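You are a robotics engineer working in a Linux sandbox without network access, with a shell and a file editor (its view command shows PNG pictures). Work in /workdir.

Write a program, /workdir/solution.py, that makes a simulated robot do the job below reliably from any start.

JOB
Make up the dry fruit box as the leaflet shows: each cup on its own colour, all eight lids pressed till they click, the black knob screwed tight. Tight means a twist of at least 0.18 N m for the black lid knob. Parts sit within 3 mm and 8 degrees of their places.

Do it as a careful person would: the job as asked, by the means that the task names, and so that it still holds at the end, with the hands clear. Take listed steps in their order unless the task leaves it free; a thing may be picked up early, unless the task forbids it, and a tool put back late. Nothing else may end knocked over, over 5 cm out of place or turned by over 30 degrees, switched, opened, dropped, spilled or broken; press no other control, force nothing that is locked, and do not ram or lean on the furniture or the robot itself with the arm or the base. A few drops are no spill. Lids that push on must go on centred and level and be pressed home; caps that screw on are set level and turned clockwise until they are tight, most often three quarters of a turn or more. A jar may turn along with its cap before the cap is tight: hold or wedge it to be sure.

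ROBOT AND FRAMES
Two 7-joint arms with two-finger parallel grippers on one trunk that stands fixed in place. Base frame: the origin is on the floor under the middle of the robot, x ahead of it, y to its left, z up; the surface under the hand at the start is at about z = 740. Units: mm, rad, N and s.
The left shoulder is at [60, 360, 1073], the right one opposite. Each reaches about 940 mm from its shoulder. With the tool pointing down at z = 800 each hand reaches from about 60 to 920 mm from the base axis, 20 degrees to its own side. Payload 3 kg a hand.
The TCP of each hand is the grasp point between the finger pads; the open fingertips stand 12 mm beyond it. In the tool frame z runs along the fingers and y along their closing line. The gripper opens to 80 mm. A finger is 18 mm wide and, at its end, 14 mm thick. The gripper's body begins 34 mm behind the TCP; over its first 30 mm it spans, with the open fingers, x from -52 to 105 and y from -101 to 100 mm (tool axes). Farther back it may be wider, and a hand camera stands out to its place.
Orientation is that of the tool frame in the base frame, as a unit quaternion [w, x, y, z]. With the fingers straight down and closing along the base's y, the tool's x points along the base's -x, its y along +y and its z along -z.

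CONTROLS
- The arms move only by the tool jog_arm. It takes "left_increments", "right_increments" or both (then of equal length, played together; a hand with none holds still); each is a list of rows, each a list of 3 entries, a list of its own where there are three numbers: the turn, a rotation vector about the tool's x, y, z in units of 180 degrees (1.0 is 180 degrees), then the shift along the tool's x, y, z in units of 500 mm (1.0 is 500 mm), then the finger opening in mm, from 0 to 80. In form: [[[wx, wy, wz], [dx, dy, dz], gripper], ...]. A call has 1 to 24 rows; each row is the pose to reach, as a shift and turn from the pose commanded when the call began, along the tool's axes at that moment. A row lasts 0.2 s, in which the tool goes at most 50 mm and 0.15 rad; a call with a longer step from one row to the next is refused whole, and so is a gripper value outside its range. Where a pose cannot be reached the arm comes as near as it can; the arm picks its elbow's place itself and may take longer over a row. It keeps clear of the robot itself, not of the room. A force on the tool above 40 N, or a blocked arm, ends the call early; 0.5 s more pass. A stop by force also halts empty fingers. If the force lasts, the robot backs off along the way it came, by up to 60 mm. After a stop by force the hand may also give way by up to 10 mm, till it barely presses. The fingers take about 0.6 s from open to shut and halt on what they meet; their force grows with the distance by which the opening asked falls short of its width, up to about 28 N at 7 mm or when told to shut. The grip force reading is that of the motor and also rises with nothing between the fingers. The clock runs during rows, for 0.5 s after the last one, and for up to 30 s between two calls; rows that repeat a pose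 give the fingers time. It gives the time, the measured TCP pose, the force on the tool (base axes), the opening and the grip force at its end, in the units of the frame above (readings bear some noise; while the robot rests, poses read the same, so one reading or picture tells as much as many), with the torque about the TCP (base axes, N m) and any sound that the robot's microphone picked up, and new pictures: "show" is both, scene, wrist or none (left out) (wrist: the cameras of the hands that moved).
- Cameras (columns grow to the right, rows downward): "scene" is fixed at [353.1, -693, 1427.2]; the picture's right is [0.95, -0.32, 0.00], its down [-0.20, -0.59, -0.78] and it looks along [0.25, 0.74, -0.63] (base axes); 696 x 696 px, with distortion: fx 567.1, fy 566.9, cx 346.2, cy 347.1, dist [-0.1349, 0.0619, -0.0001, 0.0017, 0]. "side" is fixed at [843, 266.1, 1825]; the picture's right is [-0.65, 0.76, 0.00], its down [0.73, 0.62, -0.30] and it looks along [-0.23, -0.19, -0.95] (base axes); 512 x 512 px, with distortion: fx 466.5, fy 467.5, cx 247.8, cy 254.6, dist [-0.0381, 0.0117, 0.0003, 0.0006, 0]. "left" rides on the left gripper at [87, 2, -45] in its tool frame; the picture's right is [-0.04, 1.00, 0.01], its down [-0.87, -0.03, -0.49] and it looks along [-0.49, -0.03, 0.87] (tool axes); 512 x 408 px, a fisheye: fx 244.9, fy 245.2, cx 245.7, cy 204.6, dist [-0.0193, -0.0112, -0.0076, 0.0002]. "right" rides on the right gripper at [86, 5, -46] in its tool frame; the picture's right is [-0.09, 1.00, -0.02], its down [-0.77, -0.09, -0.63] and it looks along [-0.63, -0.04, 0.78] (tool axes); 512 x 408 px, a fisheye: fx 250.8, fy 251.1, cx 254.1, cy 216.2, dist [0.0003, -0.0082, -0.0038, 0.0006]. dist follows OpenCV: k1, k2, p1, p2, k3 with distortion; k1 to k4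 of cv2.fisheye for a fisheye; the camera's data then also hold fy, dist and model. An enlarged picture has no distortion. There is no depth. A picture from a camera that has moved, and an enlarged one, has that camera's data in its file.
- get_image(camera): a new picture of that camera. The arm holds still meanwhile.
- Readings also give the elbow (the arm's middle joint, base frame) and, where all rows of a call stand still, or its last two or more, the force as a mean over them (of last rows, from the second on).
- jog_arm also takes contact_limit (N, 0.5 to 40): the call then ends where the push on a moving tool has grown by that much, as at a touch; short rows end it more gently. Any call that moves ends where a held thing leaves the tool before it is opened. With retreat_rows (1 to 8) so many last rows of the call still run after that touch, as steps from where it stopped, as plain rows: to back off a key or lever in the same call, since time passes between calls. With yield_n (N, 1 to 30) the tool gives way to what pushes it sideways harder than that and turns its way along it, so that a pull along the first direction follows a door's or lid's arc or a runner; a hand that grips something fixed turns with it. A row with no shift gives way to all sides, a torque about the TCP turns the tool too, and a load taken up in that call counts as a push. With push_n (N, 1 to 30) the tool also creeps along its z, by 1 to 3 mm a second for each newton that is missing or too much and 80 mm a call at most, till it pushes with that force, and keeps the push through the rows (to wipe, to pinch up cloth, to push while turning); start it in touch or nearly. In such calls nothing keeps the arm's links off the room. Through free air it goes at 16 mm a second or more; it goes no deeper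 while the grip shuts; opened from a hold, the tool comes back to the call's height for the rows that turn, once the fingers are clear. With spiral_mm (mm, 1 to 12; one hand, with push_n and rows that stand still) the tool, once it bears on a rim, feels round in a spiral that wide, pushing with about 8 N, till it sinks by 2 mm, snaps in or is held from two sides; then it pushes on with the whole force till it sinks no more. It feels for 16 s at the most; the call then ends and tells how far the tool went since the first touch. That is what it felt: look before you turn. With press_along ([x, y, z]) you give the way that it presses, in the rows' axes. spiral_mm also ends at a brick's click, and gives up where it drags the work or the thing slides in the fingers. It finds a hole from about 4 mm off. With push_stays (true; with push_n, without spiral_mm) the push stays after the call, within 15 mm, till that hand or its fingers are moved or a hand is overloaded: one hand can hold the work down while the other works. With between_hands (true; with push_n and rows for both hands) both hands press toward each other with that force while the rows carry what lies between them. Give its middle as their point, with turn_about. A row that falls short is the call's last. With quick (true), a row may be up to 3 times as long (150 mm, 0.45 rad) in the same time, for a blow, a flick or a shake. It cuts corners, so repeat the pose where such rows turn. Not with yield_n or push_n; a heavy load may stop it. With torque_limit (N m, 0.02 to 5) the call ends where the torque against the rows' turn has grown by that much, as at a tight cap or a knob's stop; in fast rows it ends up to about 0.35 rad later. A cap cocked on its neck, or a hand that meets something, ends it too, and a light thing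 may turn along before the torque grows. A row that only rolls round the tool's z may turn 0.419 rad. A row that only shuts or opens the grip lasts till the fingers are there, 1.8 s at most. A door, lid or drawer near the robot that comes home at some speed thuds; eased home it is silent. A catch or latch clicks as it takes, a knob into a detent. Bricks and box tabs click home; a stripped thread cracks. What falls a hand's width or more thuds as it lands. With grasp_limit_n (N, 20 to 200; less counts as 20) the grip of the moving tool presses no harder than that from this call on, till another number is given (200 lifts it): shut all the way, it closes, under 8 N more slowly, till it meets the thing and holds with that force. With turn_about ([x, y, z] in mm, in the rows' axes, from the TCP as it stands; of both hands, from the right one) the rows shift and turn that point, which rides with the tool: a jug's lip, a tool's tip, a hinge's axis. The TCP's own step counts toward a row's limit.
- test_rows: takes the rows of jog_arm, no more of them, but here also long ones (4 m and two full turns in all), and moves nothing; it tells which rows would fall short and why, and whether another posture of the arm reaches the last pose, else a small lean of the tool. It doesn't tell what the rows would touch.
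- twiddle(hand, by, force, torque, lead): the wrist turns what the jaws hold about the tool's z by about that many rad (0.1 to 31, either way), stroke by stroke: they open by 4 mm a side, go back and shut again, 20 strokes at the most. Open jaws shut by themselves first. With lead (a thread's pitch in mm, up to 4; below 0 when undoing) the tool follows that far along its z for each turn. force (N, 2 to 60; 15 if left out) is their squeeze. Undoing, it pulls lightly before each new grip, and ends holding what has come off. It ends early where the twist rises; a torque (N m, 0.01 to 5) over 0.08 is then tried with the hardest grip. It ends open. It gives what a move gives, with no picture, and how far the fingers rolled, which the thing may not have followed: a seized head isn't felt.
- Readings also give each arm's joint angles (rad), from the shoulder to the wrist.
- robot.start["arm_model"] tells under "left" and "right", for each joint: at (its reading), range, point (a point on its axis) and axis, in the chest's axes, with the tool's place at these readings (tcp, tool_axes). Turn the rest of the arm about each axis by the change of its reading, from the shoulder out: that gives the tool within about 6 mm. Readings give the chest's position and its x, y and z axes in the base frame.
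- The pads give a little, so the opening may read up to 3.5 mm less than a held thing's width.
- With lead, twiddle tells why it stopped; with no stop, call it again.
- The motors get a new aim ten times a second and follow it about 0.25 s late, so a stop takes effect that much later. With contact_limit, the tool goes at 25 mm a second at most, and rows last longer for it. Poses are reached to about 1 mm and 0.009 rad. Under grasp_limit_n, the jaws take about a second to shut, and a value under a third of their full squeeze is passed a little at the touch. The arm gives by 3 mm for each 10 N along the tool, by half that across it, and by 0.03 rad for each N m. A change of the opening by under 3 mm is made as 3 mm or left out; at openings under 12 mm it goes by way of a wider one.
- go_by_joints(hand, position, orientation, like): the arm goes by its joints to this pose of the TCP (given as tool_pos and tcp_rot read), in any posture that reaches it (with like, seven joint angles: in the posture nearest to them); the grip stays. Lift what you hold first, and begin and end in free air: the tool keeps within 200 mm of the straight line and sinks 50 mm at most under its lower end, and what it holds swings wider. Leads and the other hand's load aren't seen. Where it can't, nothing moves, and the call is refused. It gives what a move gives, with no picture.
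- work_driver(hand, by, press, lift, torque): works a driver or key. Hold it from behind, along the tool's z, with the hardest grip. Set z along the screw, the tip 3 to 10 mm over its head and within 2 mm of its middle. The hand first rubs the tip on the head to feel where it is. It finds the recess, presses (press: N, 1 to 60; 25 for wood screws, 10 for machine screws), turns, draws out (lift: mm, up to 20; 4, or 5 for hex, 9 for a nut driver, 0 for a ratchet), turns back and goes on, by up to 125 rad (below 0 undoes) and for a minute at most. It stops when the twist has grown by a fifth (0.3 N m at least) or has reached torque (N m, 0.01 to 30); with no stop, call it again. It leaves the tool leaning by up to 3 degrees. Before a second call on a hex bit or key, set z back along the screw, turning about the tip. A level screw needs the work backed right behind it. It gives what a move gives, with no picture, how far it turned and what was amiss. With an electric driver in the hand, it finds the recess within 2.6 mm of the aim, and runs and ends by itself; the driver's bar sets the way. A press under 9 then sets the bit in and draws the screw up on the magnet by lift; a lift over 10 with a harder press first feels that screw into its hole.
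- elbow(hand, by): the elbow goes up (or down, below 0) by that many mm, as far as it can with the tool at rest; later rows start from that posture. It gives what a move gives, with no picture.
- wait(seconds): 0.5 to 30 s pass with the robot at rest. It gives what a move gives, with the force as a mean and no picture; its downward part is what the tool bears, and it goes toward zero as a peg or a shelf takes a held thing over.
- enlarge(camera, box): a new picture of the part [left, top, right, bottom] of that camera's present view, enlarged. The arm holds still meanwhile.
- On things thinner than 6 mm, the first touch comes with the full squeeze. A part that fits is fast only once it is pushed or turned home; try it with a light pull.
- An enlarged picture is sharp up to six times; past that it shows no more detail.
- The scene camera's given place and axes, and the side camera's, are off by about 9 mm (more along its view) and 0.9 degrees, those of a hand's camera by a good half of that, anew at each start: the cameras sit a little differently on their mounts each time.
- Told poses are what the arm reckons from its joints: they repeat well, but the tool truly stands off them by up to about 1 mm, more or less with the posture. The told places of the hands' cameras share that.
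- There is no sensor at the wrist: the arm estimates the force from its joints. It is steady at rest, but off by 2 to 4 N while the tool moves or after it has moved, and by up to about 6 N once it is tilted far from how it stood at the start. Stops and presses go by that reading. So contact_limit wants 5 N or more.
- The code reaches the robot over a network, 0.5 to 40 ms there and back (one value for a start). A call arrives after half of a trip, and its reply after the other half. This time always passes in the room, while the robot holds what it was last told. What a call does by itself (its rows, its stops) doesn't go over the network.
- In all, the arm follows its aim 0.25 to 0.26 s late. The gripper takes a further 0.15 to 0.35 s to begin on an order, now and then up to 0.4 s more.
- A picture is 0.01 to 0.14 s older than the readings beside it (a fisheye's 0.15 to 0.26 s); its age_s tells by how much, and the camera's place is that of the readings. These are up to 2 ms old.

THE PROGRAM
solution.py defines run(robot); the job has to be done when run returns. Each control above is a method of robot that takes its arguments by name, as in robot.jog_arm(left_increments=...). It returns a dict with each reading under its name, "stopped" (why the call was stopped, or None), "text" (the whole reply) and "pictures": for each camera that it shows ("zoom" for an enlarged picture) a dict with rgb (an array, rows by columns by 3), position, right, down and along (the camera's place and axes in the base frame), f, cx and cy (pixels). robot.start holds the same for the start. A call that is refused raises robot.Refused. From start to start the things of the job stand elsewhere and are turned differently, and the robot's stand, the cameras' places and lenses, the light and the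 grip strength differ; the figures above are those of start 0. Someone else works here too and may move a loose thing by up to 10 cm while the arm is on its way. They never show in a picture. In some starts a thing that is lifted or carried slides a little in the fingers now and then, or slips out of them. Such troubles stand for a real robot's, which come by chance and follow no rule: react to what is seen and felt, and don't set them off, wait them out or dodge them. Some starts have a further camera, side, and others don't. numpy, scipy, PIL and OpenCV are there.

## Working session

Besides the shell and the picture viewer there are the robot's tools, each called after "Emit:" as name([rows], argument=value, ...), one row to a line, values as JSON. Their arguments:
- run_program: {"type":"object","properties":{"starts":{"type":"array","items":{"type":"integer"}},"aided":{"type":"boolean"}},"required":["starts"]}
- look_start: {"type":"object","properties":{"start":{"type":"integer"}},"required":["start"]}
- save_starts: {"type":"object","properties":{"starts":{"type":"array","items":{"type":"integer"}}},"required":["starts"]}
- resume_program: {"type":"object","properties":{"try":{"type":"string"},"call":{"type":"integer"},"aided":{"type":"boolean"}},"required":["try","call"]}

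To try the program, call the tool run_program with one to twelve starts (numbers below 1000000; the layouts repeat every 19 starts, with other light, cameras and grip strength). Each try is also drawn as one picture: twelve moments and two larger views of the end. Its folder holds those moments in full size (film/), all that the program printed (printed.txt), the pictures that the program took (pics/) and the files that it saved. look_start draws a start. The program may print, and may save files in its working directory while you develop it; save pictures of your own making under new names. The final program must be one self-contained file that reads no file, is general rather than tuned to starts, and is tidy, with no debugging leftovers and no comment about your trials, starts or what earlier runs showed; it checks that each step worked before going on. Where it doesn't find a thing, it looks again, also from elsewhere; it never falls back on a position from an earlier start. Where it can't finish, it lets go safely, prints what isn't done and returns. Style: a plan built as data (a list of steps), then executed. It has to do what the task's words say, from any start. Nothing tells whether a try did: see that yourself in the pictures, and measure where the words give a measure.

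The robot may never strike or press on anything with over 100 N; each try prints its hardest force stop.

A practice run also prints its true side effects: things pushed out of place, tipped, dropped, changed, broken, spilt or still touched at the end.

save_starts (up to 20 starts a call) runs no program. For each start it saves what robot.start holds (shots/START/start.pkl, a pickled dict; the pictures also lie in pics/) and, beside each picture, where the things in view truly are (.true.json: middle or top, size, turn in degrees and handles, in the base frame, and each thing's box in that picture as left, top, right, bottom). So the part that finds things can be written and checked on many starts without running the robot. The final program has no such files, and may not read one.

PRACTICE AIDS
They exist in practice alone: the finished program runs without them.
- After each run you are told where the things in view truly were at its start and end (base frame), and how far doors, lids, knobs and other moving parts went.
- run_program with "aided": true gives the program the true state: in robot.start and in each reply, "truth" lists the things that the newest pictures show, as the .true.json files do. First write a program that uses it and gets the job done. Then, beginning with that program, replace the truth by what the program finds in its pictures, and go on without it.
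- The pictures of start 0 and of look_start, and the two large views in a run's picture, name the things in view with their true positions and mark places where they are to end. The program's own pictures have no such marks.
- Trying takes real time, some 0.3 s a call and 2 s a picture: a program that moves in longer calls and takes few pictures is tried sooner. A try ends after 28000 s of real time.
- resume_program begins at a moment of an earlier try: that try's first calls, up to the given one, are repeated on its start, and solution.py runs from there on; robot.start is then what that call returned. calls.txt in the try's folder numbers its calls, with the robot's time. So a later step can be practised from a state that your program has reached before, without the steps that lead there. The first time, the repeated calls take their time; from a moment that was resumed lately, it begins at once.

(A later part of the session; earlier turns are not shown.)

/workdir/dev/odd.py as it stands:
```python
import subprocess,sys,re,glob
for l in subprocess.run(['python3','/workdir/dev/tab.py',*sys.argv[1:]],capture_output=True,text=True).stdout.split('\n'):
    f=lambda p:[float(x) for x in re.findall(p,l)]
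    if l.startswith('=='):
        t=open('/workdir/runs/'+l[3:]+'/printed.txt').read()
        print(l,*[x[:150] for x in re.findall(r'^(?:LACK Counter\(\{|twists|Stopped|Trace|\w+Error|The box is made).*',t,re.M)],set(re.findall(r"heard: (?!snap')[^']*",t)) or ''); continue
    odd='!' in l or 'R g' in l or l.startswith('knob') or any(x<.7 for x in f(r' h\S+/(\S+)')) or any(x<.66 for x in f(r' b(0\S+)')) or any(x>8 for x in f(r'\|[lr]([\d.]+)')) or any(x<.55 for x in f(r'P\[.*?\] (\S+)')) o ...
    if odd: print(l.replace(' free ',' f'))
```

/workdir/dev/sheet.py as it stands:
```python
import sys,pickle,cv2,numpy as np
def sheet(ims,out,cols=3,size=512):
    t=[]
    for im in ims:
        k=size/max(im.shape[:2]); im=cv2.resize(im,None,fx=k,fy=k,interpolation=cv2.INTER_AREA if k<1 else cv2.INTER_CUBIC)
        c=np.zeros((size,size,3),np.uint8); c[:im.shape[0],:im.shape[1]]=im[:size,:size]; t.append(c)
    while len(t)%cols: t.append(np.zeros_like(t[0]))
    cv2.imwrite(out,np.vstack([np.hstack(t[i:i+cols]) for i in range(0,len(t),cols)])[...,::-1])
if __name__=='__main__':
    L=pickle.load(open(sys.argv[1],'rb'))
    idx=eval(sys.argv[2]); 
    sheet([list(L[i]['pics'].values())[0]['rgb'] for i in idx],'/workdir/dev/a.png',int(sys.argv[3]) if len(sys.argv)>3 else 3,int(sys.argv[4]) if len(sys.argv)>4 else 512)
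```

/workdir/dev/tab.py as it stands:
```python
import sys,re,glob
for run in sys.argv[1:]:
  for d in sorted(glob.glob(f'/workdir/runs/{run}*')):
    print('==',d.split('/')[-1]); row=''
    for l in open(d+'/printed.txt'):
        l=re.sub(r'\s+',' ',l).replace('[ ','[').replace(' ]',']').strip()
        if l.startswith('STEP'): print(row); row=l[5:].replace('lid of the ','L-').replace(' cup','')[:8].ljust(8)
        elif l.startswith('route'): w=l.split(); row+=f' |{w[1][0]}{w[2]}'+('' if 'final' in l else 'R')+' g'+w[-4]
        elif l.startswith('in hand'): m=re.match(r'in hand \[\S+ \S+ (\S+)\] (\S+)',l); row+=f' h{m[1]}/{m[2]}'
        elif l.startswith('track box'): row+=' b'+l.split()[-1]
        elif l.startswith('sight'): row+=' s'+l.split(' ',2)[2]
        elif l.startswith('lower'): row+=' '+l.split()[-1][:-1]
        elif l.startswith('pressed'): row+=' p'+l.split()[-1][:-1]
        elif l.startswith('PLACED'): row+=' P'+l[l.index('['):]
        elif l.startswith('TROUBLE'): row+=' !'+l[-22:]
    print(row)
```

```bash
cd /workdir; cat dev/load.py; cat dev/t8.py; cat dev/rec.py; ls runs | tail -3; ls runs/023* | head -30; python3 dev/odd.py 023 | cut -c1-220 | head -80
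```

```text
import pickle,cv2,numpy as np,glob,sys,re
sys.path.insert(0,'/workdir/dev')
from sheet import sheet
np.set_printoptions(suppress=True,linewidth=200,precision=2)
def records(run):
    out=[]
    with open(glob.glob(f'/workdir/runs/{run}/rec.pkl')[0],'rb') as f:
        while True:
            try: n,kw,r=pickle.load(f)
            except EOFError: break
            if isinstance(r,dict):
                for p in r['pictures'].values(): p['rgb']=cv2.imdecode(p['rgb'],-1)
            out.append((n,kw,r))
    return out
class Fake:
    class Refused(Exception): pass
    def __init__(s,rec): s.start=rec[0][2]
def src(g,pat='*'):
    for f in sorted(glob.glob(f'/workdir/src/{pat}.py')): exec(compile(open(f).read(),f,'exec'),g)
def draw(v, Ps, k=2, col=(0,255,255)):
    im = cv2.resize(v.rgb, None, fx=k, fy=k, interpolation=cv2.INTER_CUBIC)
    for P in Ps:
        for u in v.project(P):
            if np.abs(u).max()<3000: cv2.circle(im, tuple(np.round(((u + .5) * k - .5)*4).astype(int)), 6, col, -1, cv2.LINE_AA, 2)
    return im
def tagged(run,g):
    rec=records(run); rb=Fake(rec); A={s:g['Arm'](rb,s) for s in ('left','right')}; out=[]; tag=''
    for l in open(f'/workdir/runs/{run}/printed.txt'):
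        m=re.match(r'  #(\d+) (enlarge|get_image)',l)
        if m:
            last=[r for n,kw,r in rec[:int(m[1])] if isinstance(r,dict) and 't' in r][-1]
            for a in A.values(): a.read(last)
            n,kw,r=rec[int(m[1])]; v=g['View'](list(r['pictures'].values())[0],A[kw['camera']]); v.tag=tag.strip(); v.n=int(m[1]); out.append(v)
        elif not l.startswith('  #'): tag=l
    return rec,A,out
def recal(run,g,tag='cal'):
    """Calibration from the recorded box views of a run."""
    rec,A,V=tagged(run,g); b=g['Bench'](list(A.values()))
    it=iter(V); b.look_down=lambda *a,**k: next(it)
    for a in A.values():
        a.move=lambda *x,**k: None; a.look=lambda *x,**k: next(it)
    import io,contextlib
    with contextlib.redirect_stdout(io.StringIO()): b.find_box()
    return rec,A,list(it),b
class End(BaseException): pass
class Replay(Fake):
    def __init__(s,rec,stop=None): s.rec=rec; s.start=rec[0][2]; s.n=0; s.stop=stop or len(rec)-1
    def __getattr__(s,name):
        def call(**kw):
            s.n+=1
            if s.n>s.stop: raise End()
            n,k,r=s.rec[s.n]
            if n!=name: raise End(f'diverged at {s.n}: {name} vs {n}')
            if isinstance(r,str): raise s.Refused(r)
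            return r
        return call
def replay(run,stop=None,quiet=True):
    """Runs the try's own program on its record, up to a call; gives its globals, job, views by call, record, frames."""
    import io,contextlib,types
    rec=records(run); code=open(f'/workdir/dev/builds/{run[:3]}.py').read().split('# ---- development shim')[0]
    m=types.ModuleType('sol'); sys.modules['sol']=m; g=m.__dict__; exec(compile(code,'sol','exec'),g)
    rb=Replay(rec,stop); views={}; init=g['View'].__init__; jobs=[]; jinit=g['Job'].__init__
    def vi(s,*a,**k):
        init(s,*a,**k)
        if len(a)<3: views[rb.n]=s
    g['View'].__init__=vi; g['Job'].__init__=lambda s,r:(jobs.append(s),jinit(s,r))[1]
    frames={}
    try:
        with contextlib.redirect_stdout(io.StringIO()) if quiet else contextlib.nullcontext(): g['run'](rb)
    except End as e:
        if str(e): print(e)
        tb=e.__traceback__
        while tb: frames[tb.tb_frame.f_code.co_name]=tb.tb_frame.f_locals; tb=tb.tb_next
    g['View'].__init__=init
    return g,jobs[0],views,rec,frames
def truth(rec,n,name=''):
    for k in range(n,-1,-1):
        r=rec[k][2]
        if isinstance(r,dict) and r.get('truth'): return [t for t in r['truth'] if name in t['name']]
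"""Re-runs confirm of the current source on all recorded confirm views of runs."""
from load import *
import io,contextlib,types
G={}; m=types.ModuleType('new'); sys.modules['new']=m; G=m.__dict__; src(G)
for rn in sys.argv[1:]:
    rec=records(rn); code=open(f'/workdir/dev/builds/{rn[:3]}.py').read().split('# ---- development shim')[0]
    m=types.ModuleType('sol'); sys.modules['sol']=m; g=m.__dict__; exec(compile(code,'sol','exec'),g)
    rb=Replay(rec); old=g['Job'].confirm; out=[]
    def confirm(s,step):
        n=rb.n; j=G['Job'](rb); b=j.bench
        for k in ('board','frame','seat_colours','done'): setattr(b,k,getattr(s.bench,k))
        b.box=G['Thing']('box',None,s.bench.box.T,s.bench.scale); b.survey=lambda *a:0
        for a,o in zip(j.arms,s.arms):
            a.__dict__.update(o.__dict__)
            if o is s.arm: j.arm=a
        f=io.StringIO()
        with contextlib.redirect_stdout(f):
            try: j.confirm(G['Step'](step.kind,step.seat,step.finish))
            except G['Trouble'] as e: print('!!!')
        t=f.getvalue(); rb.n=n
        out.append(step.kind[:3]+step.seat[:1]+' '+' '.join(re.search(r'\] (.*)',t,re.S)[1].replace('free','f').split()))
        old(s,step)
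    g['Job'].confirm=confirm
    try:
        with contextlib.redirect_stdout(io.StringIO()): g['run'](rb)
    except End as e: print(e)
    print(rn,' | '.join(out))


# ---- development shim
import pickle as _pk, traceback as _tb, time as _tm
class _Rec:
    def __init__(s, robot):
        s._r = robot; s.start = robot.start; s.Refused = robot.Refused
        s._f = open('rec.pkl', 'wb'); _pk.dump(('start', {}, s._pack(robot.start)), s._f); s.n = 0
    def _pack(s, r):
        r = dict(r); r['pictures'] = {c: {**p, 'rgb': cv2.imencode('.png', p['rgb'])[1]} for c, p in r.get('pictures', {}).items()}
        return r
    def __getattr__(s, name):
        def call(**kw):
            s.n += 1
            try: r = getattr(s._r, name)(**kw)
            except s.Refused as e:
                _pk.dump((name, kw, str(e)), s._f); print('#%d REFUSED' % s.n, e); raise
            _pk.dump((name, kw, s._pack(r)), s._f); s._f.flush()
            if 't' in r:
                h = kw.get('hand') or ('left' if 'left_increments' in kw else 'right')
                extra = [l for l in r['text'].split('\n') if not l.startswith(('left_', 'right_', 'chest', 't:')) and 'joints allow' not in l]
                o = {k: v for k, v in kw.items() if 'incr' not in k and k != 'press_along'}
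                extra = [re.sub(r"stopped in row (\d+) .*force on the tool changed.*", r'touch@\1', l) for l in extra]
                print('  #%d' % s.n, r['t'], h[0], r[h + '_tool_pos'], 'F', r[h + '_wrist_force'], 'Tz', r[h + '_torque'][2], 'w', r[h + '_gripper_width'], r[h + '_grip_force'], o or '', extra or '')
            else: print('  #%d' % s.n, name)
            return r
        return call
_run = run
def run(robot):
    t = _tm.process_time()
    try: _run(_Rec(robot))
    except Exception: print(_tb.format_exc())
    print('cpu', round(_tm.process_time() - t)); print('\n' * 3000)
023_start130
023_start131
023_start132
runs/023_start122:
calls.txt
film
film.png
pics
printed.txt
rec.pkl
solution.py

runs/023_start123:
calls.txt
film
film.png
pics
printed.txt
rec.pkl
solution.py

runs/023_start124:
calls.txt
film
film.png
pics
printed.txt
rec.pkl
solution.py

runs/023_start125:
calls.txt
film
== 023_start122 twists 0.13 [0.36 0.53 0.38] The box is made up. 
orange   |r1.5 g3.6 h0.2/0.93 b0.6 14.4 8.9 8.6 p1.2 P[-0.6 -0.1 0.6] 0.96 f0 1 0.96 b0.82
white    |r2.2 g2.8 h-6.3/0.85 b0.88 14.5 11.2 9.4 p-0.6 P[-0.1 1.7 0.1] 0.9 f0 0 0.92 b0.77
knob     |r0.0 g19.7 h0.9/0.97 b0.97 s[-0.2 0.4 -1.2] 0.9 14.1 8.7 8.7 P[0.9 0.4 -0.1] 1.0 f0 0 1.0
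== 023_start123 twists -0.12 [0.22 0.36 0.45] The box is made up. 
red      |r0.0 g38.1 !s now the measured one |r0.0 g38.1 h-0.4/0.91 b0.95 14.8 6.8 0.2 P[0.5 -0.2 0.2] 0.86 f0 0 0.85 b0.95
L-yellow |r0.1 g5.7 !no longer where it was |r0.1 g5.7 h-0.2/0.91 b0.94 s[-0.5 0.5 0.4] 0.79 12.1 0.7 p-0.7 P[0.1 0.2 0.] 0.97 f0 0 0.97
orange   |r2.2 g2.3 h0.1/0.94 b0.61 14.6 8.2 7.9 p0.9 P[-3.2 -1.1 0.7] 0.96 f0 1 0.96 b0.85
green    |r5.9 g-1.7 h-5.6/0.76 b0.87 15.2 7.3 8.1 p0.5 P[-0.3 0. 0.3] 0.91 f0 1 0.89 b0.77
window l |l0.0 g29.9 !s now the measured one |l0.0 g29.9 h0.7/0.94 b0.66 12.7 2.1 1.9 p0.7 P[1. -0.2 0.1] 0.92 f0 0 0.9
knob     |r0.0 g17.9 h1.3/0.92 b0.99 s[-0.1 0.5 -1.2] 0.9 15.1 7.3 7.3 P[0.6 -2.4 -0.2] 0.98 f0 0 1.0
== 023_start124 twists -0.05 [0.34 0.57 0.54] The box is made up. 
blue     |l0.2 g5.1 !no longer where it was |l0.9 g5.3 h-0.7/0.94 b0.96 14.6 7.8 -0.4 P[-0.1 0.6 0.1] 0.96 f0 0 0.97 b0.91
orange   |l1.7 g3.1 h-0.1/0.95 b0.58 15.4 1.2 P[-0. -0.1 0.8] 0.97 f0 1 0.96 b0.85
L-orange |l0.1 g10.2 !no longer where it was |l0.0 g10.2 h-0.1/0.91 b0.86 s[-0.3 -0.2 1.1] 0.77 11.8 1.1 p-2.7 P[0.1 -0.3 0.1] 0.95 f1 0 0.96
white    |l2.6 g2.2 h0.2/0.93 b0.61 15.3 0.5 P[-0.5 -0.3 -0.3] 1.0 f1 -1 1.0 b0.91
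green    |l4.8 g-0.9 h-0.4/0.89 b0.59 15.3 9. 8.8 p1.2 P[0.7 -1.4 -0.6] 0.76 f1 0 0.84 b0.93
knob     |l0.0 g19.2 |l0.0 g19.2 h1.3/0.89 b0.96 s[-0.1 0.7 -1.1] 0.92 15. 5.9 5.9 P[-2.3 -1.9 -0.1] 0.94 f0 0 0.94
== 023_start125 twists -0.16 [0.28 0.32 0.34] The box is made up. 
blue     |r0.8 g5.2 ! come up with the hand |r0.8 g5.2 h-0.6/0.95 b0.94 14.9 -0.5 P[-0.1 0.6 -0.2] 0.96 f0 0 0.96 b0.91
yellow   |l2.5 g4.4 !rs did not close on it |l2.7 g4.4 !no longer where it was |r2.3 g2.8 !s now the measured one |l8.4R g24.6 |l9.2R g24.6 h-0.1/0.88 5.5 0. -0.2 |r2.0 g2.8 |r1.8 g2.8 h-0.6/0.97 b0.84 14.4 0.4 P[1. -0.2
purple   |l3.0 g1.0 h-1.3/0.95 b0.65 14.7 -0.6 P[0.3 -2.5 0.2] 0.88 f0 0 0.89 b0.87
orange   |r1.6 g2.8 h-1.2/0.97 b0.6 14.3 7.7 7.8 p0.3 P[-1.3 -0.7 1.1] 0.99 f0 2 0.98 b0.81
green    |l5.1 g-1.2 h-0.6/0.89 b0.52 15.5 -0.3 P[1.3 0.2 0.3] 0.83 f0 0 0.82 b0.87
knob     |r0.0 g18.7 h0.5/0.9 b0.99 s[-0.4 0.4 -0.9] 0.91 14.7 7.6 7.5 P[1.5 -1.3 -0.3] 0.89 f1 0 0.87
== 023_start126 twists 0.08 [0.2  0.35 0.38] The box is made up. 
blue     |l9.8R g9.0 h-0.7/0.79 5.3 4.5 4.5 |r1.9 g4.5 h-0.8/0.93 b0.89 15.1 8.2 7.1 p-0.4 P[3. -0.3 0.3] 0.93 f0 1 0.94 b0.87
purple   |l2.7 g1.9 h-0.1/0.93 b0.57 14.9 8.2 8.6 p0.8 P[1.1 -1. 1.2] 0.91 f0 1 0.94 b0.86
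orange   |l1.5 g3.9 |l1.5 g3.9 h-0.4/0.95 b0.62 15.2 7.9 7.6 p0.1 P[0.5 0.8 0.4] 0.9 f0 1 0.9 b0.8
L-green  |r0.1 g4.7 h-0.2/0.82 b0.6 s[2.6 -3. -1.7] 0.3 27.9 28.2 28.1 !n cup it did not click 15.2 -2.1 -2.3 |l0.1 g4.7 |l0.0 g4.7 h-0.2/0.84 b0.82 s[-0.1 0.7 1.3] 0.66 12.5 0.3 p-8.8 P[-0.7 0.4 -0.1] 0.94 f1 0 0.96
collar   |r0.0 g9.9 !no longer where it was |r2.6 g9.9 |r0.1 g9.9 h0.7/0.81 b0.94 s[0.1 0.6 -1.4] 0.8 24.7 0.3 P[0.4 -0.1 0.1] 0.88 f0 0 0.88 b0.94
knob     |r0.0 g20.1 h0.9/0.88 b0.96 s[0.3 0.2 -1.4] 0.91 14.4 8.8 8.8 P[0.8 0.9 -0.3] 1.0 f0 0 1.0
== 023_start127 twists 0.09 [0.18 0.3  0.65] The box is made up. 
orange   |r1.6 g2.5 h-0.3/0.95 b0.59 15. 0. P[-0.8 -0.6 0.5] 0.95 f0 1 0.97 b0.81
green    |l4.9 g-1.1 h-0.6/0.83 b0.56 15.5 0.8 P[1. 0.4 0.2] 0.76 f1 -1 0.8 b0.86
knob     |r0.0 g18.9 h0.5/0.93 b0.98 s[0.1 0.6 -1.2] 0.92 14.3 8.6 8.6 P[0.5 -1.3 0.] 0.97 f0 0 0.95
== 023_start128 twists -0.01 [0.38 0.5  0.63] The box is made up. 
L-red    |l0.1 g10.8 h-4.6/0.86 b0.87 s[-1. -0.5 0.9] 0.8 11.7 0.6 p-1.2 P[0.7 -0.3 -0.5] 0.96 f0 0 0.96
purple   |l2.9 g0.8 h-4.2/0.88 b0.65 14.3 0.8 P[-0.3 -0.2 0.4] 0.86 f0 1 0.87 b0.77
orange   |l1.7 g2.4 h-0.6/0.94 b0.58 14.8 7.2 0.2 P[0.1 -0.2 0.7] 0.9 f0 1 0.91 b0.77
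L-purple |l0.0 g6.3 h-6.2/0.88 b0.8 s[-1.1 0.2 1.] 0.7 11.9 0.4 p-2.4 P[0.6 -0.2 -0.1] 0.99 f0 0 0.98
green    |l5.0 g-1.1 h-1.1/0.83 b0.56 15.7 8. 7.2 p0.4 P[2.3 -1. -0.6] 0.76 f1 -2 0.74 b0.84
knob     |l0.0 g18.8 h1./0.81 b0.98 s[0.2 0.2 -1.] 0.95 14.4 6.8 6.8 P[3.9 -0.5 -0.1] 0.97 f0 0 0.97
== 023_start129 twists 0.09 [0.16 0.4  0.43] The box is made up. 
red      |l0.0 g38.2 !s now the measured one |r0.1 g38.2 h-0.3/0.92 b0.92 14.6 7.6 7.6 p0.3 P[-0.2 0. 0.7] 0.85 f0 1 0.86 b0.95
yellow   |l2.1 g2.4 !no longer where it was |l3.5 g2.4 |l2.1 g2.4 ! come up with the hand |l2.1 g2.4 h-0.3/0.8 b0.96 15.5 -0.1 P[1.3 -1. 0.1] 0.82 f0 0 0.83 b0.93
green    |l5.8 g-1.6 h0.1/0.82 b0.58 15.6 9. 9.5 p1.8 P[0.7 0.1 0.3] 0.83 f1 0 0.83 b0.8
collar   |l0.0 g8.9 !no longer where it was |l0.1 g8.9 |l0.1 g8.9 h1.1/0.85 b0.99 s[0.2 0. -1.4] 0.87 25. 0.9 P[-0.1 -0.4 -0.2] 0.91 f0 0 0.88 b0.94
knob     |r0.0 g18.0 h1.2/0.9 b0.97 s[0.3 -0.5 -1.2] 0.88 15.5 8.2 8.2 P[2.8 3.4 -0.3] 1.0 f0 0 1.0
== 023_start130 twists -0.05 [0.21 0.3  0.37] The box is made up. 
purple   |l8.5R g39.1 !rs did not close on it |r9.1R g16.9 !no longer where it was |r5.6 g1.9 |r4.5 g0.9 h-0.2/0.93 b0.71 14.4 0.2 P[-0.2 -1.9 0.4] 0.9 f0 1 0.91 b0.86
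knob     |r0.2 g17.7 |r0.0 g17.7 h1.2/0.94 b0.99 s[-0.3 0.5 -1.] 0.95 14.5 7.7 7.9 P[1.7 -0.2 -0.] 0.95 f0 0 0.95
== 023_start131 twists 0.03 [0.05 0.2  0.58] The box is made up. 
L-blue   |l11.6R g41.2 h1.4/0.95 6.4 1.1 1. |r0.1 g11.5 h-0.9/0.66 b0.89 s[-0.4 -0. 0.6] 0.95 12.2 0.4 p-1.3 P[-0.3 0.5 -0.1] 0.98 f0 0 0.98
window l |l2.1 g33.7 h0.9/0.92 b0.63 12.8 2.8 2.9 p-1.5 P[-1. -0.4 0.5] 0.91 f0 1 0.9
knob     |r0.0 g20.2 h0.6/0.93 b0.95 s[-0.3 0.1 -1.2] 0.88 14.7 8.6 8.6 P[2.5 -0.6 -0.1] 0.85 f0 0 0.87
== 023_start132 twists 0.13 [0.05 0.26 0.49 0.47] The box is made up. 
orange   |r6.3 g2.5 h-1.1/0.51 b0.96 15.1 2.3 2.3 P[0.6 0.3 0.3] 0.86 f0 1 0.87 b0.83
knob     |r0.0 g17.6 h1.1/0.97 b0.94 s[0.1 0.4 -1.] 0.91 14.7 7.8 7.8 P[1.3 2. -0.2] 1.0 f0 0 1.0
```

```bash
cd /workdir; awk '/STEP lid of the green/,/STEP window/' runs/023_start126/printed.txt | cut -c1-200 | head -70; awk '/STEP lid of the white/,/STEP lid of the green/' runs/023_start126/printed.txt | grep -v '^  #' | cut -c1-200
```

```text
STEP lid of the green cup
route right 0.1 final gaps 43.5 4.7 0 0 0
  #332 585.9 l [330.3, 540.4, 1098.0] F [-1.1, 0.1, -0.3] Tz -0.01 w 79.6 0.1  
  #333 589.5 r [744.0, -407.8, 830.6] F [-2.1, 0.1, -0.4] Tz 0.17 w 80.0 0.1  
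  #334 enlarge
    ex lid  [ 745.1 -408.1  743.6] 0 0.99 [137. 134. 126.] True True True
  #335 591.1 r [744.6, -407.7, 784.2] F [-0.5, 1.2, 2.3] Tz 0.11 w 30.8 0.0  
  #336 592.5 r [744.5, -407.9, 765.2] F [-0.6, -0.3, 1.3] Tz 0.21 w 30.8 0.0 {'contact_limit': 7} 
  #337 594.4 r [744.5, -407.9, 765.1] F [-0.5, -0.2, 1.3] Tz 0.22 w 13.7 28.7  
grip -1.2 [-0.6  0.2 -1.2]
  #338 595.5 r [744.3, -408.3, 789.5] F [-1.4, 0.0, 0.5] Tz -0.04 w 13.7 28.0  
  #339 599.7 r [714.9, 32.6, 864.7] F [-0.3, 0.6, -1.2] Tz 0.03 w 13.7 28.7  
  #340 enlarge
in hand [-0.2  0.4 -0.2] 0.82 [ 0.  -1.5 -0. ] 0.86 foot [-0.3  0.3 21.7]
  #341 enlarge
track box [-0.9  0.7 -2.9] 0.1 0.6
  #342 enlarge
sight cup [ 2.6 -3.  -1.7] 0.3
  #343 601.4 r [713.3, 33.6, 836.3] F [-1.6, -0.2, 0.8] Tz 0.12 w 13.7 28.8  
  #344 602.9 r [714.2, 32.4, 829.9] F [-1.5, 1.3, 2.6] Tz 0.1 w 13.7 29.0 {'contact_limit': 8} ['touch@5']
lower [ 0.5 -0.5 27.9]
  #345 604.3 r [713.8, 33.4, 830.2] F [-1.8, 0.5, 1.4] Tz 0.07 w 13.7 29.0 {'contact_limit': 6} ['touch@5']
lower [ 0.1  0.5 28.2]
  #346 606.0 r [713.6, 33.1, 830.1] F [-2.0, 0.1, 1.2] Tz 0.05 w 13.7 29.1 {'contact_limit': 9} ['touch@6']
lower [-0.1  0.2 28.1]
lid of the green cup: it did not click
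TROUBLE lid of the green cup it did not click
  #347 607.4 r [713.6, 32.3, 859.8] F [-1.7, 1.2, -0.8] Tz -0.04 w 13.7 29.2  
  #348 609.5 r [599.1, 91.3, 817.1] F [-0.8, 2.1, 0.5] Tz 0.05 w 13.7 28.2  
  #349 611.0 r [599.1, 91.2, 785.6] F [-1.6, 0.4, 0.4] Tz 0.2 w 13.7 28.5  
  #350 612.0 r [599.3, 91.0, 782.5] F [-1.5, 0.6, 0.3] Tz 0.19 w 13.7 28.5 {'contact_limit': 8} 
lower [ 0.2 -0.3 15.2]
  #351 615.0 r [598.2, 91.9, 765.2] F [-1.4, -0.5, 0.7] Tz 0.14 w 13.7 29.0 {'contact_limit': 6} ['touch@13']
lower [-0.9  0.5 -2.1]
  #352 616.6 r [599.7, 90.5, 765.0] F [-2.6, -0.2, 0.1] Tz 0.14 w 13.7 28.8 {'contact_limit': 9} ['touch@5']
lower [ 0.6 -0.8 -2.3]
  #353 618.3 r [599.7, 90.5, 765.0] F [-2.5, -0.3, 0.1] Tz 0.14 w 23.4 0.1  
  #354 619.6 r [599.1, 90.2, 827.0] F [-1.2, 1.9, 0.2] Tz 0.17 w 23.4 0.1  
  #355 621.2 r [598.9, 90.4, 827.3] F [-1.5, 2.2, 0.5] Tz 0.17 w 79.6 0.1  
  #356 622.5 r [598.9, 90.4, 827.2] F [-1.3, 1.9, 0.7] Tz 0.16 w 79.6 0.1  
  #357 623.6 r [599.8, 89.7, 866.7] F [-2.6, 1.9, -1.5] Tz 0.05 w 79.6 0.0  
route left 0.1 final gaps 54.9 4.7 0 0 0
  #358 628.2 r [329.5, -540.5, 1098.8] F [-0.8, 0.8, -0.1] Tz 0.03 w 79.6 0.1  
  #359 632.3 l [599.4, 88.5, 829.8] F [-0.6, 0.7, -0.2] Tz -0.27 w 79.6 0.0  
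  #360 enlarge
    ex lid  [601.5  92.5 750.2] 0 0.99 [142. 134. 123.] True True True
route left 0.0 final gaps 55.2 4.7 0 0 0
  #361 634.7 l [601.2, 92.9, 834.7] F [-0.8, 0.4, 0.6] Tz -0.1 w 79.6 0.0  
  #362 enlarge
    ex lid  [601.9  92.9 750.1] 0 0.99 [170. 161. 148.] True True True
  #363 636.4 l [601.3, 93.4, 791.9] F [0.3, 1.6, -0.9] Tz -0.11 w 30.4 0.0  
  #364 637.8 l [601.5, 93.7, 772.9] F [0.9, -0.7, 0.6] Tz 0.09 w 30.4 0.0 {'contact_limit': 7} 
  #365 639.7 l [601.5, 93.7, 772.8] F [1.2, -0.7, 0.3] Tz 0.08 w 13.3 22.4  
grip -1.6 [-0.4  0.8  0. ]
  #366 641.0 l [601.2, 93.7, 796.6] F [0.8, -0.4, -2.1] Tz -0.12 w 13.3 22.6  
  #367 643.3 l [713.1, 33.5, 862.0] F [-0.2, 0.7, -0.4] Tz -0.17 w 13.3 22.6  
  #368 enlarge
in hand [-0.2  0.2 -0.2] 0.84 [ 0.  -0.5 -0. ] 0.84 foot [-0.3  0.1 22.9]
  #369 enlarge
track box [ 2.  -1.6  2.2] -1.7 0.82
  #370 enlarge
sight cup [-0.1  0.7  1.3] 0.66
  #371 645.1 l [716.3, 32.9, 841.0] F [-0.7, 0.2, -1.1] Tz -0.22 w 13.3 22.9  
  #372 646.8 l [717.8, 33.3, 819.2] F [-1.4, -0.3, 0.4] Tz 0.17 w 13.3 22.6 {'contact_limit': 8} 
lower [ 0.3  0.6 12.5]
  #373 648.9 l [717.8, 32.2, 807.0] F [-0.5, -0.3, 2.2] Tz -0.04 w 13.3 22.7 {'contact_limit': 6} 
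lower [ 0.4 -0.6  0.3]
  #374 651.9 l [719.1, 31.5, 797.9] F [-3.2, 3.1, 28.0] Tz -0.23 w 13.7 24.8 {'push_n': 28} ['heard: snap']
pressed [ 1.8 -1.3 -8.8]
  #375 654.6 l [719.0, 31.5, 798.2] F [-0.6, 0.6, -0.5] Tz -0.19 w 22.6 0.1  
STEP lid of the white cup
route left 0.5 final gaps 44.2 9.4 -0.25 0 0
    ex lid  [639.2 280.3 750.3] 0 0.98 [136. 126. 113.] True True True
grip -2.0 [ 0.3 -0.8  0.6]
in hand [-0.7 -0.  -0.9] 0.88 [ 0.  -0.6 -0. ] 0.9 foot [ 6.3  0.1 25.2]
track box [3.1 3.2 3.7] 0.6 0.74
sight cup [-3.5 -1.   3. ] 0.94
lower [-0.4  0.8 12.4]
lower [ 0.7 -0.6  0.9]
pressed [ 2.4 -0.7 -9.6]
PLACED lid of the white cup [-0.1  0.4 -0.1] 0.87 free 0 0 0.88
STEP lid of the green cup
```

```bash
cd /workdir; grep -v '^  #\|^    ex\|^$' runs/023_start126/printed.txt | grep -v '^roll\|^cal\|^grip\|^route' | cut -c1-170 | head -150
```

```text
box score 5.3302217
[(array([726.7, -34.5, 750.1]), np.float64(1.0708), 0.8), (array([727.7, -35.6, 747.3]), np.float64(1.0605), 0.93)]
[726.95524084 -34.23954397 748.70007299] 0.7935627081021087 [ 4.47389177  2.51587927 -4.91834814]
[727.65856243 -35.55580182 748.70007299] 0.8146551724137931 [ 2.10373403  2.01162135 -4.07209642]
FOUND cover  [803.6 271.9 747.5] 0 0.96
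FOUND lid  [746.1 131.1 750.6] 0 0.99
FOUND lid  [ 786.2 -241.4  745.6] 0 0.97
FOUND lid  [ 574.4 -209.7  744.3] 0 0.94
FOUND lid  [642.1 277.7 750.6] 0 0.93
FOUND lid  [636.5 191.2 749.9] 0 0.92
FOUND lid  [ 744.4 -407.9  747.2] 0 0.89
FOUND lid  [579.4  85.3 750. ] 0 0.82
FOUND knob  [ 566.6 -364.9  740.5] 0 0.92
FOUND collar  [ 509.1 -103.2  740.5] 0 0.67
FOUND cup yellow [ 687.3 -180.7  745.4] 0 0.99
FOUND cup white [ 669.1 -439.6  746.2] 0 0.96
FOUND cup red [ 672.1 -256.3  744.9] 0 0.94
FOUND cup blue [833.2  83.9 748.8] 0 0.94
FOUND cup orange [558.1 -43.1 744. ] 0 0.93
FOUND cup purple [648.9 396.4 748.4] 0 0.93
FOUND cup green [ 726.6 -331.8  745.7] 0 0.87
LACK Counter()
trued [578.1  82.9 750.5] 0.86 [ 6.3  5.6 -6.2] [[578.0, 82.9, 750.5], [577.9, 82.8, 750.2], [578.6, 82.3, 750.4], [578.4, 82.6, 750.4], [578.4, 83.4, 750.2], [578.2, 83.
trued [557.2 -42.4 743.8] 0.98 [ 3.6  1.9 -3.1] [[557.1, -42.4, 744.5], [557.2, -42.4, 743.8], [557.1, -42.4, 743.6], [557.0, -42.1, 743.7], [557.1, -42.3, 743.7], [557.4
STEP red cup
in hand [-0.2 -0.1 -0.2] 0.94 [ 0.  -0.3 -0. ] 0.95 foot [-0.8 -0.1 32.6]
track box [ 0.3 -0.  -2.3] 0.3 0.96
lower [-0.3  0.3 14.7]
lower [-0.3  0.2  6.7]
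lower [ 0.5  0.3 -0.3]
PLACED red cup [0.6 0.1 0.1] 0.88 free 0 0 0.88
track box [ 0.9 -0.3 -0.3] -0.0 0.97
STEP lid of the red cup
in hand [ 0.   0.1 -0.6] 0.92 [ 0.   0.2 -0. ] 0.93 foot [ 2.5  0.1 24.6]
track box [0.8 2.8 7.2] -0.9 0.93
sight cup [-0.6  0.   0.4] 0.8
lower [-0.2  0.3 12.6]
lower [0.7 0.1 0.7]
pressed [ 2.8 -0.6 -9. ]
PLACED lid of the red cup [-0.8  0.6 -0.1] 0.97 free 0 0 0.97
STEP blue cup
in hand [-0.5  0.3 -0.7] 0.79 [ 0.  0. -0.] 0.79 foot [11.2  0.2 32.6]
lower [ 0.6 -0.2  5.3]
lower [-0.5 -0.3  4.5]
lower [-0.5  0.8  4.5]
in hand [-0.4  0.2 -0.8] 0.93 [ 0.  -0.2 -0. ] 0.96 foot [ 4.7  0.2 36.6]
track box [ 0.  -3.3 -7.4] 0.9 0.89
lower [ 0.2 -0.2 15.1]
lower [0.1 0.5 8.2]
lower [-1.1  0.3  7.1]
pressed [ 2.6  1.4 -0.4]
PLACED blue cup [ 3.  -0.3  0.3] 0.93 free 0 1 0.94
track box [3.7 3.2 0.3] -3.1 0.87
STEP yellow cup
in hand [-0.1 -0.3 -0.5] 0.97 [-0.   0.2 -0. ] 0.97 foot [-2.4  0.1 35.8]
track box [-0.1  0.7 -0.6] 0.1 0.75
lower [ 0.2 -0.  15.2]
lower [ 0.1 -0.1  8.4]
lower [-0.  -0.2  8.2]
pressed [-0.6 -0.2  0.4]
PLACED yellow cup [-0.6  0.4  0.1] 0.91 free 0 0 0.93
track box [-0.   0.2 -0.9] -0.2 0.91
STEP lid of the blue cup
in hand [ 0.6  0.1 -0.3] 0.75 [ 0.  -0.1 -0. ] 0.74 foot [ 4.5  0.1 24.6]
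track box [ 0.1 -0.7  1.9] -0.2 0.88
sight cup [ 0.2 -0.2 -0. ] 0.93
lower [-0.1  1.  11.9]
lower [-0.  -0.1  0.5]
pressed [ 1.7  0.5 -2.3]
PLACED lid of the blue cup [-0.9 -0.2  0. ] 0.96 free 0 0 0.97
STEP lid of the yellow cup
in hand [-0.1  0.4 -0.4] 0.9 [ 0. -0.  0.] 0.9 foot [ 0.1  0.2 23.1]
track box [-0.1 -0.2 -1. ] 0.2 0.89
sight cup [-0.5  1.2  1. ] 0.75
lower [-0.1 -0.3 12.2]
lower [0.5 0.6 0.7]
pressed [ 1.6  0.2 -2.2]
PLACED lid of the yellow cup [ 0.5 -0.3  0. ] 0.95 free 0 0 0.95
STEP purple cup
in hand [-0.1 -0.1 -0.1] 0.93 [0.  0.3 0. ] 0.94 foot [-3.  -0.  36.2]
track box [4.4 2.8 4.8] -1.0 0.57
lower [ 0.8 -0.6 14.9]
lower [-1.  -1.1  8.2]
lower [-0.1 -0.9  8.6]
pressed [ 1.7 -0.2  0.8]
PLACED purple cup [ 1.1 -1.   1.2] 0.91 free 0 1 0.94
track box [ 0.8 -0.1  0.4] 0.2 0.86
STEP orange cup
in hand [-0.2  0.  -0.4] 0.95 [ 0.  -0.2  0. ] 0.95 foot [-3.5 -0.1 35.7]
track box [-0.  -2.3  0.3] 0.8 0.62
lower [ 0.1 -0.8 15.2]
lower [0.  0.2 7.9]
lower [-0.2  0.4  7.6]
pressed [0.6 1.  0.1]
PLACED orange cup [0.5 0.8 0.4] 0.9 free 0 1 0.9
track box [ 0.4 -0.7 -1. ] -0.4 0.8
STEP lid of the purple cup
in hand [-0.1 -0.1 -0.5] 0.81 [ 0.  -1.2 -0. ] 0.88 foot [-0.  -0.1 23.4]
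track box [-1.5 -0.2 -5.3] 1.2 0.88
sight cup [-1.1 -0.1  0.7] 0.89
lower [-0.4 -0.6 11.2]
lower [0.7 0.3 0.6]
pressed [ 2.1  0.9 -2.5]
PLACED lid of the purple cup [ 0.2 -0.2  0. ] 0.97 free 0 0 0.96
STEP lid of the orange cup
in hand [-0.1 -0.1 -0.2] 0.84 [ 0.  -1.4 -0. ] 0.86 foot [-0.6 -0.1 23. ]
track box [3.2 2.  5. ] -1.3 0.79
sight cup [-0.7  0.5  1.5] 0.53
lower [ 0.1  0.1 11.6]
lower [ 0.3 -0.7  2.6]
lower [-0.1  0.   2.5]
pressed [ 1.2 -0.8 -7.4]
PLACED lid of the orange cup [-0.8  0.1  1. ] 0.95 free 0 2 0.94
STEP white cup
in hand [-0.1 -0.1 -1.1] 0.89 [ 0.   0.5 -0. ] 0.88 foot [10.3  0.  35.9]
track box [-2.2 -1.6 -5.1] 0.6 0.86
lower [ 0.6 -0.1 15.4]
lower [-0.7 -0.3 -0.4]
PLACED white cup [-0.5 -0.1  0.5] 0.9 free 0 1 0.93
track box [ 0.  -0.1  0.3] 0.2 0.73
STEP green cup
in hand [-0.2 -0.5 -0.6] 0.89 [-0.   0.2  0. ] 0.88 foot [ 5.2  0.4 37.1]
track box [-0.4  0.3 -0.9] 0.2 0.91
lower [ 0.4  0.2 14.4]
lower [ 0.  -0.   7.8]
lower [-0.1 -0.2  7.6]
pressed [-0.6 -1.7  0.2]
PLACED green cup [-2.  -1.5  0.7] 0.84 free 0 1 0.84
track box [-3.4 -0.9  0.1] -0.6 0.73
STEP lid of the white cup
in hand [-0.7 -0.  -0.9] 0.88 [ 0.  -0.6 -0. ] 0.9 foot [ 6.3  0.1 25.2]
track box [3.1 3.2 3.7] 0.6 0.74
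sight cup [-3.5 -1.   3. ] 0.94
lower [-0.4  0.8 12.4]
lower [ 0.7 -0.6  0.9]
pressed [ 2.4 -0.7 -9.6]
PLACED lid of the white cup [-0.1  0.4 -0.1] 0.87 free 0 0 0.88
STEP lid of the green cup
in hand [-0.2  0.4 -0.2] 0.82 [ 0.  -1.5 -0. ] 0.86 foot [-0.3  0.3 21.7]
track box [-0.9  0.7 -2.9] 0.1 0.6
sight cup [ 2.6 -3.  -1.7] 0.3
lower [ 0.5 -0.5 27.9]
lower [ 0.1  0.5 28.2]
lower [-0.1  0.2 28.1]
lid of the green cup: it did not click
TROUBLE lid of the green cup it did not click
lower [ 0.2 -0.3 15.2]
lower [-0.9  0.5 -2.1]
lower [ 0.6 -0.8 -2.3]
in hand [-0.2  0.2 -0.2] 0.84 [ 0.  -0.5 -0. ] 0.84 foot [-0.3  0.1 22.9]
```

```bash
cd /workdir; for d in runs/019_* runs/020_* runs/023_*; do echo "$d $(grep -A2 '^\[(array' $d/printed.txt | tr '\n' ' ' | sed 's/array//g; s/np.float64//g' | sed -E 's/(\.[0-9]{3})[0-9]+/\1/g' | tr -s ' ' | cut -c1-230) $(grep '^trued' $d/printed.txt | cut -d']' -f2 | tr '\n' ' ')"; done
```

```text
runs/019_start101 [(([571.9, -93. , 762.8]), (0.926), 0.94), (([571.3, -93.6, 762.1]), (0.928), 0.96)] [571.939 -93.135 762.493] 0.934 [ 1.662 -4.027 0.646 ] [571.320 -93.535 762.493] 0.937 [-8.651 2.613 -8.563]   0.92 [ 1.2 -1.5 -2.3  0.97 [ -8.1   4.8 -11.3 
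runs/019_start107 [(([726.9, -34.8, 747.7]), (1.06), 0.93), (([726.7, -34.8, 746.7]), (1.066), 0.99)] [726.826 -34.652 747.179] 0.871 [ 4.514 6.239 -4.636] [726.604 -34.923 747.179] 0.985 [-6.189 -5.593 -0.451]   0.96 [ 2.4  6.9 -5.3  0.98 [-3.7 -3.8 -0.  
runs/019_start112 [(([ 736.4, -136. , 752.6]), (1.073), 0.93), (([ 735.8, -135.2, 754.3]), (1.065), 0.99)] [ 736.315 -135.963 753.448] 0.899 [ 6.993 -0.238 1.909] [ 735.984 -135.139 753.448] 0.967 [-9.069 -7.728 0.753]   0.96 [4.3 0.9 1.1  0.94 [-7.8 -6.9  0.3 
runs/019_start98 [(([568.3, 118.4, 747.3]), (1.044), 0.97), (([569.4, 118.3, 744.7]), (1.053), 0.84)] [568.465 118.621 746.005] 0.896 [ 5.544 -1.897 -10.406] [569.075 118.522 746.005] 0.793 [-4.381 0.590 -1.183]   0.89 [  6.   -1.5 -10.3  0.93 [-4.5  2.6  0.  
runs/020_start114 [(([672.5, 100. , 755.2]), (0.997), 0.96), (([672. , 100. , 755.2]), (1.003), 0.81)] [672.448 99.989 755.189] 0.950 [ 2.406 1.880 -8.779] [671.843 99.995 755.189] 0.825 [-1.036 4.191 2.191]   0.92 [ 3.6  2.5 -7.3  0.96 [-0.3  4.   2.8 
runs/020_start115 [(([651.8, 129.4, 746.4]), (0.937), 0.95), (([650.2, 128.3, 747.6]), (0.937), 0.9)] [651.608 129.391 746.985] 0.947 [-0.079 3.129 5.753] [650.326 128.481 746.985] 0.878 [ 3.087 -1.105 -15.675]   0.95 [0.4 5.  4.2  0.99 [  2.4   0.9 -14.9 
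runs/020_start116 [(([732.1, -24. , 759.3]), (1.072), 0.97), (([731.8, -23.7, 760.2]), (1.074), 0.99)] [732.067 -23.836 759.748] 0.933 [ 8.600 -2.541 -2.983] [731.841 -23.663 759.748] 0.984 [-0.436 -2.409 8.227]   0.93 [ 9.7 -1.5 -2.3  0.98 [-1.7 -0.7  8.4 
runs/020_start117 [(([568.5, 120. , 748.8]), (1.033), 0.85), (([568.4, 118.9, 748.8]), (1.032), 0.93)] [568.493 120.004 748.763] 0.847 [ 0.616 2.515 -3.937] [568.436 118.859 748.763] 0.936 [ 2.720 0.202 -6.041]   0.86 [ 0.5  4.6 -5.7  0.9 [ 1.3  5.3 -6.8 
runs/020_start118 [(([649.5, 63.8, 753.2]), (0.940), 0.91), (([649.7, 64.2, 752.1]), (0.940), 0.88)] [649.586 63.841 752.632] 0.917 [ 0.746 8.490 -9.119] [649.607 64.117 752.632] 0.864 [ 5.329 -3.604 7.755]   0.97 [ 1.1  9.4 -7.7  0.97 [ 5.6 -4.5  8.8 
runs/020_start119 [(([752. , 142.4, 762.8]), (0.952), 0.76), (([751.2, 141.6, 763.8]), (0.950), 0.97)] [751.930 142.440 763.324] 0.754 [-1.655 1.069 2.624] [751.363 141.649 763.324] 0.967 [-3.849e+00 1.272e-03 -9.988e+00]   0.94 [-0.9  3.7  3.2  0.98 [-3.3  2.1 -9.  
runs/020_start120 [(([571.2, -91.9, 760.7]), (0.935), 0.86), (([570.3, -93.3, 762.1]), (0.924), 0.89)] [570.981 -91.958 761.405 ] 0.842 [-4.653 6.292 -1.326] [570.662 -93.365 761.405 ] 0.937 [-1.097 0.023 -7.534]   0.97 [-3.4  9.5 -3.6  0.98 [ 0.   2.6 -8.5 
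runs/020_start121 [(([711.7, 49.3, 744.9]), (0.957), 0.97), (([710.2, 48.4, 744.5]), (0.962), 0.87)] [711.766 49.303 744.722] 0.958 [1.102 0.018 4.783] [710.104 48.383 744.722] 0.869 [ 0.543 1.605 -0.386]   0.94 [3.  1.3 5.2  0.97 [1.4 6.2 0.4 
runs/023_start122 [(([636.2, -75.6, 750.5]), (1.046), 0.86), (([636. , -77.6, 750.8]), (1.041), 0.97)] [636.210 -75.517 750.631] 0.853 [ 3.388 0.388 -2.534] [636.108 -77.579 750.631] 0.973 [ 1.205 -6.794 -10.434]   0.97 [ 0.5  1.8 -2.7  0.97 [  1.6  -4.8 -10.2 
runs/023_start123 [(([712.9, 11.5, 765.4]), (0.945), 0.95), (([713.8, 10.8, 763.1]), (0.953), 0.94)] [713.055 11.413 764.245] 0.929 [-1.279 0.900 -1.570] [713.708 10.533 764.245] 0.921 [-3.613 1.486 2.760]   0.97 [-2.2  2.9 -2.   1.0 [-2.4  2.4  3.1 
runs/023_start124 [(([593.6, 242.2, 753. ]), (1.023), 0.85), (([594.1, 243.6, 752.9]), (1.011), 0.86)] [593.581 242.162 752.945] 0.829 [-1.695 0.011 5.301] [594.103 243.633 752.945] 0.861 [-3.549 -4.733 3.096]   0.96 [-0.5  2.1  5.4  0.98 [-5.1 -2.6  3.4 
runs/023_start125 [(([710.3, -26.9, 749.9]), (0.983), 0.87), (([711.5, -27.6, 749.9]), (0.995), 0.91)] [710.306 -26.932 749.871] 0.865 [-0.464 3.548 7.152] [711.403 -27.513 749.871] 0.883 [ -2.693 -2.546 -13.440]   0.95 [-1.2  3.3  5.8  1.0 [ -3.6   0.4 -13.  
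runs/023_start126 [(([726.7, -34.5, 750.1]), (1.070), 0.8), (([727.7, -35.6, 747.3]), (1.060), 0.93)] [726.955 -34.239 748.700] 0.793 [ 4.473 2.515 -4.918] [727.658 -35.555 748.700] 0.814 [ 2.103 2.011 -4.072]   0.86 [ 6.3  5.6 -6.2  0.98 [ 3.6  1.9 -3.1 
runs/023_start127 [(([611.9, 125.2, 755.1]), (1.003), 0.97), (([612.1, 125.3, 755.3]), (1.000), 0.87)] [611.913 125.228 755.190] 0.974 [-0.150 0.988 4.515] [612.174 125.273 755.190] 0.868 [-1.443 -3.105 10.427]   0.92 [1.  3.9 3.6  0.96 [-0.4  0.6  9.8 
runs/023_start128 [(([617.2, 274.9, 761. ]), (1.005), 0.88), (([616.3, 275. , 761.8]), (0.986), 0.82)] [617.013 274.769 761.370] 0.864 [-1.488 -0.469 2.186] [616.408 274.937 761.370] 0.755 [ 2.564 -3.257 -17.613]   0.96 [-3.2  1.7  1.5  0.96 [  3.7   1.  -18.5 
runs/023_start129 [(([626.8, 66.5, 744.4]), (0.957), 0.95), (([626.7, 66.6, 745. ]), (0.949), 0.9)] [626.745 66.523 744.690] 0.945 [-0.415 0.196 -6.358] [626.804 66.643 744.690] 0.896 [-5.558 1.328 -1.607]   0.93 [ 1.4  1.5 -4.7  0.99 [-5.8  2.7 -0.9 
runs/023_start130 [(([ 700.7, -101. , 745.7]), (0.938), 0.97), (([ 700.7, -101.6, 745.8]), (0.937), 0.95)] [ 700.728 -101.042 745.747] 0.964 [1.304 0.057 1.603] [ 700.748 -101.595 745.747] 0.946 [ 7.852 -3.935 -4.736]   0.96 [1.1 1.3 1.6  0.91 [ 7.4 -3.3 -5.2 
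runs/023_start131 [(([ 736.5, -135.7, 754.4]), (1.067), 0.88), (([ 736.7, -134.6, 754.2]), (1.069), 0.87)] [ 736.547 -135.681 754.287] 0.875 [ 5.486 -5.061 -5.807] [ 736.651 -134.611 754.287] 0.871 [ 0.027 -0.829 -1.382]   0.88 [ 4.4 -2.7 -6.6  0.93 [ 1.  -0.6 -1.  
runs/023_start132 [(([583.6, 127.5, 752.5]), (0.927), 0.96), (([584.2, 127.6, 752.3]), (0.936), 0.95)] [583.697 127.499 752.425] 0.951 [1.489 2.413 3.470] [584.092 127.546 752.425] 0.933 [ 0.542 1.037 -7.543 ]   0.97 [1.5 2.4 3.2  0.91 [ 0.4  2.5 -7.3 
```

```bash
cd /workdir; sed -n 1,62p runs/023_start126/printed.txt | cut -c1-170
```

```text
  #1 3.4 r [330.8, -539.8, 1100.1] F [-1.2, 0.1, -1.2] Tz -0.07 w 80.0 0.1  
  #2 7.3 l [635.1, 27.5, 1074.7] F [-0.7, -0.2, -0.5] Tz -0.16 w 80.0 0.1  
  #3 get_image
box score 5.3302217
  #4 12.4 l [664.0, 88.0, 1007.7] F [-0.2, 0.2, 1.0] Tz -0.08 w 80.0 0.3  
  #5 enlarge
cal 6.3 370
  #6 16.4 l [679.6, -104.6, 901.3] F [-0.9, 0.1, 0.0] Tz 0.07 w 80.0 0.1  
  #7 enlarge
cal 6.5 205
  #8 18.2 l [598.1, -73.2, 1009.1] F [-1.0, 0.4, -1.6] Tz -0.08 w 80.0 0.1  
  #9 enlarge
cal 6.4 370
  #10 22.8 l [536.3, 42.0, 1008.6] F [-0.8, -1.5, 0.2] Tz 0.1 w 80.0 0.0  
  #11 enlarge
cal 6.2 370
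  #12 27.0 l [569.7, -73.2, 1036.0] F [-0.2, 0.7, -1.4] Tz -0.11 w 80.0 0.0  
  #13 enlarge
cal 6.4 370
  #14 29.4 l [652.6, 15.8, 901.3] F [-0.6, 0.1, -0.4] Tz -0.1 w 80.0 0.1  
  #15 enlarge
cal 6.5 204
  #16 35.0 l [398.9, 427.8, 1069.8] F [-0.5, -0.9, -0.7] Tz -0.21 w 80.0 0.0  
  #17 36.8 l [329.1, 540.3, 1099.6] F [-0.5, -1.5, -1.6] Tz 0.04 w 80.0 0.0  
  #18 40.9 r [726.5, -8.4, 918.3] F [-1.5, 0.1, 0.9] Tz 0.15 w 80.0 0.1  
  #19 enlarge
cal 6.3 205
  #20 44.2 r [704.7, -105.5, 1030.1] F [-1.5, 2.1, -1.9] Tz 0.01 w 80.0 0.0  
  #21 enlarge
cal 6.5 369
  #22 47.0 r [686.5, -171.3, 924.7] F [-1.4, 0.9, -0.7] Tz 0.02 w 80.0 0.0  
  #23 enlarge
cal 6.5 269
  #24 52.0 r [687.5, -50.8, 1038.0] F [-2.0, -0.7, -0.5] Tz 0.1 w 80.0 0.1  
  #25 enlarge
cal 6.5 369
  #26 55.2 r [684.5, -7.2, 912.9] F [-2.7, 0.3, 0.9] Tz 0.12 w 80.0 0.0  
  #27 enlarge
cal 6.4 204
  #28 60.0 r [569.2, 18.8, 1031.4] F [-0.3, -1.4, -0.7] Tz -0.02 w 80.0 0.1  
  #29 enlarge
cal 6.3 370
[(array([726.7, -34.5, 750.1]), np.float64(1.0708), 0.8), (array([727.7, -35.6, 747.3]), np.float64(1.0605), 0.93)]
[726.95524084 -34.23954397 748.70007299] 0.7935627081021087 [ 4.47389177  2.51587927 -4.91834814]
[727.65856243 -35.55580182 748.70007299] 0.8146551724137931 [ 2.10373403  2.01162135 -4.07209642]
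  #30 63.8 r [581.1, -324.4, 1008.7] F [-1.5, -0.4, 1.7] Tz -0.04 w 80.0 0.0  
  #31 enlarge
    ex cup  [ 669.1 -439.6  746.2] 0 0.96 [241. 245. 252.] True True True
    ex cup  [ 687.3 -180.7  745.4] 0 0.99 [228. 202.  36.] True True True
    ex cup  [ 672.1 -256.3  744.9] 0 0.94 [187.  49.  36.] True True True
    ex cup  [ 746.  -414.1  744.5] 25 0.63 [174. 173. 171.] True True True
    ex cup  [ 568.4 -207.   740.9] 27 0.63 [158. 153. 141.] True True True
    ex cup  [ 726.6 -331.8  745.7] 0 0.87 [ 63. 134.  74.] True True True
    ex cup  [ 784.4 -242.9  733.1] 9 0.54 [131. 125. 115.] True True True
    ex cup  [ 583.3 -352.6  747.1] 30 0.31 [107.  79.  67.] True True True
    ex cup  [ 384.4 -371.4  748.5] 34 0.4 [86. 85. 86.] False True False
    ex cup  [ 685.1 -489.9  741.8] 0 0.11 [213. 189. 138.] True True True
    ex cup  [ 874.  -336.3  743.2] 13 0.32 [201. 197. 194.] True True False
    ex lid  [ 744.4 -407.9  747.2] 0 0.89 [206. 206. 208.] True True True
    ex lid  [ 574.4 -209.7  744.3] 0 0.94 [173. 167. 152.] True True True
    ex lid  [ 786.2 -241.4  745.6] 0 0.97 [134. 129. 119.] True True True
    ex lid  [ 734.3 -331.1  744.7] 17 0.62 [ 63. 130.  71.] False True True
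```

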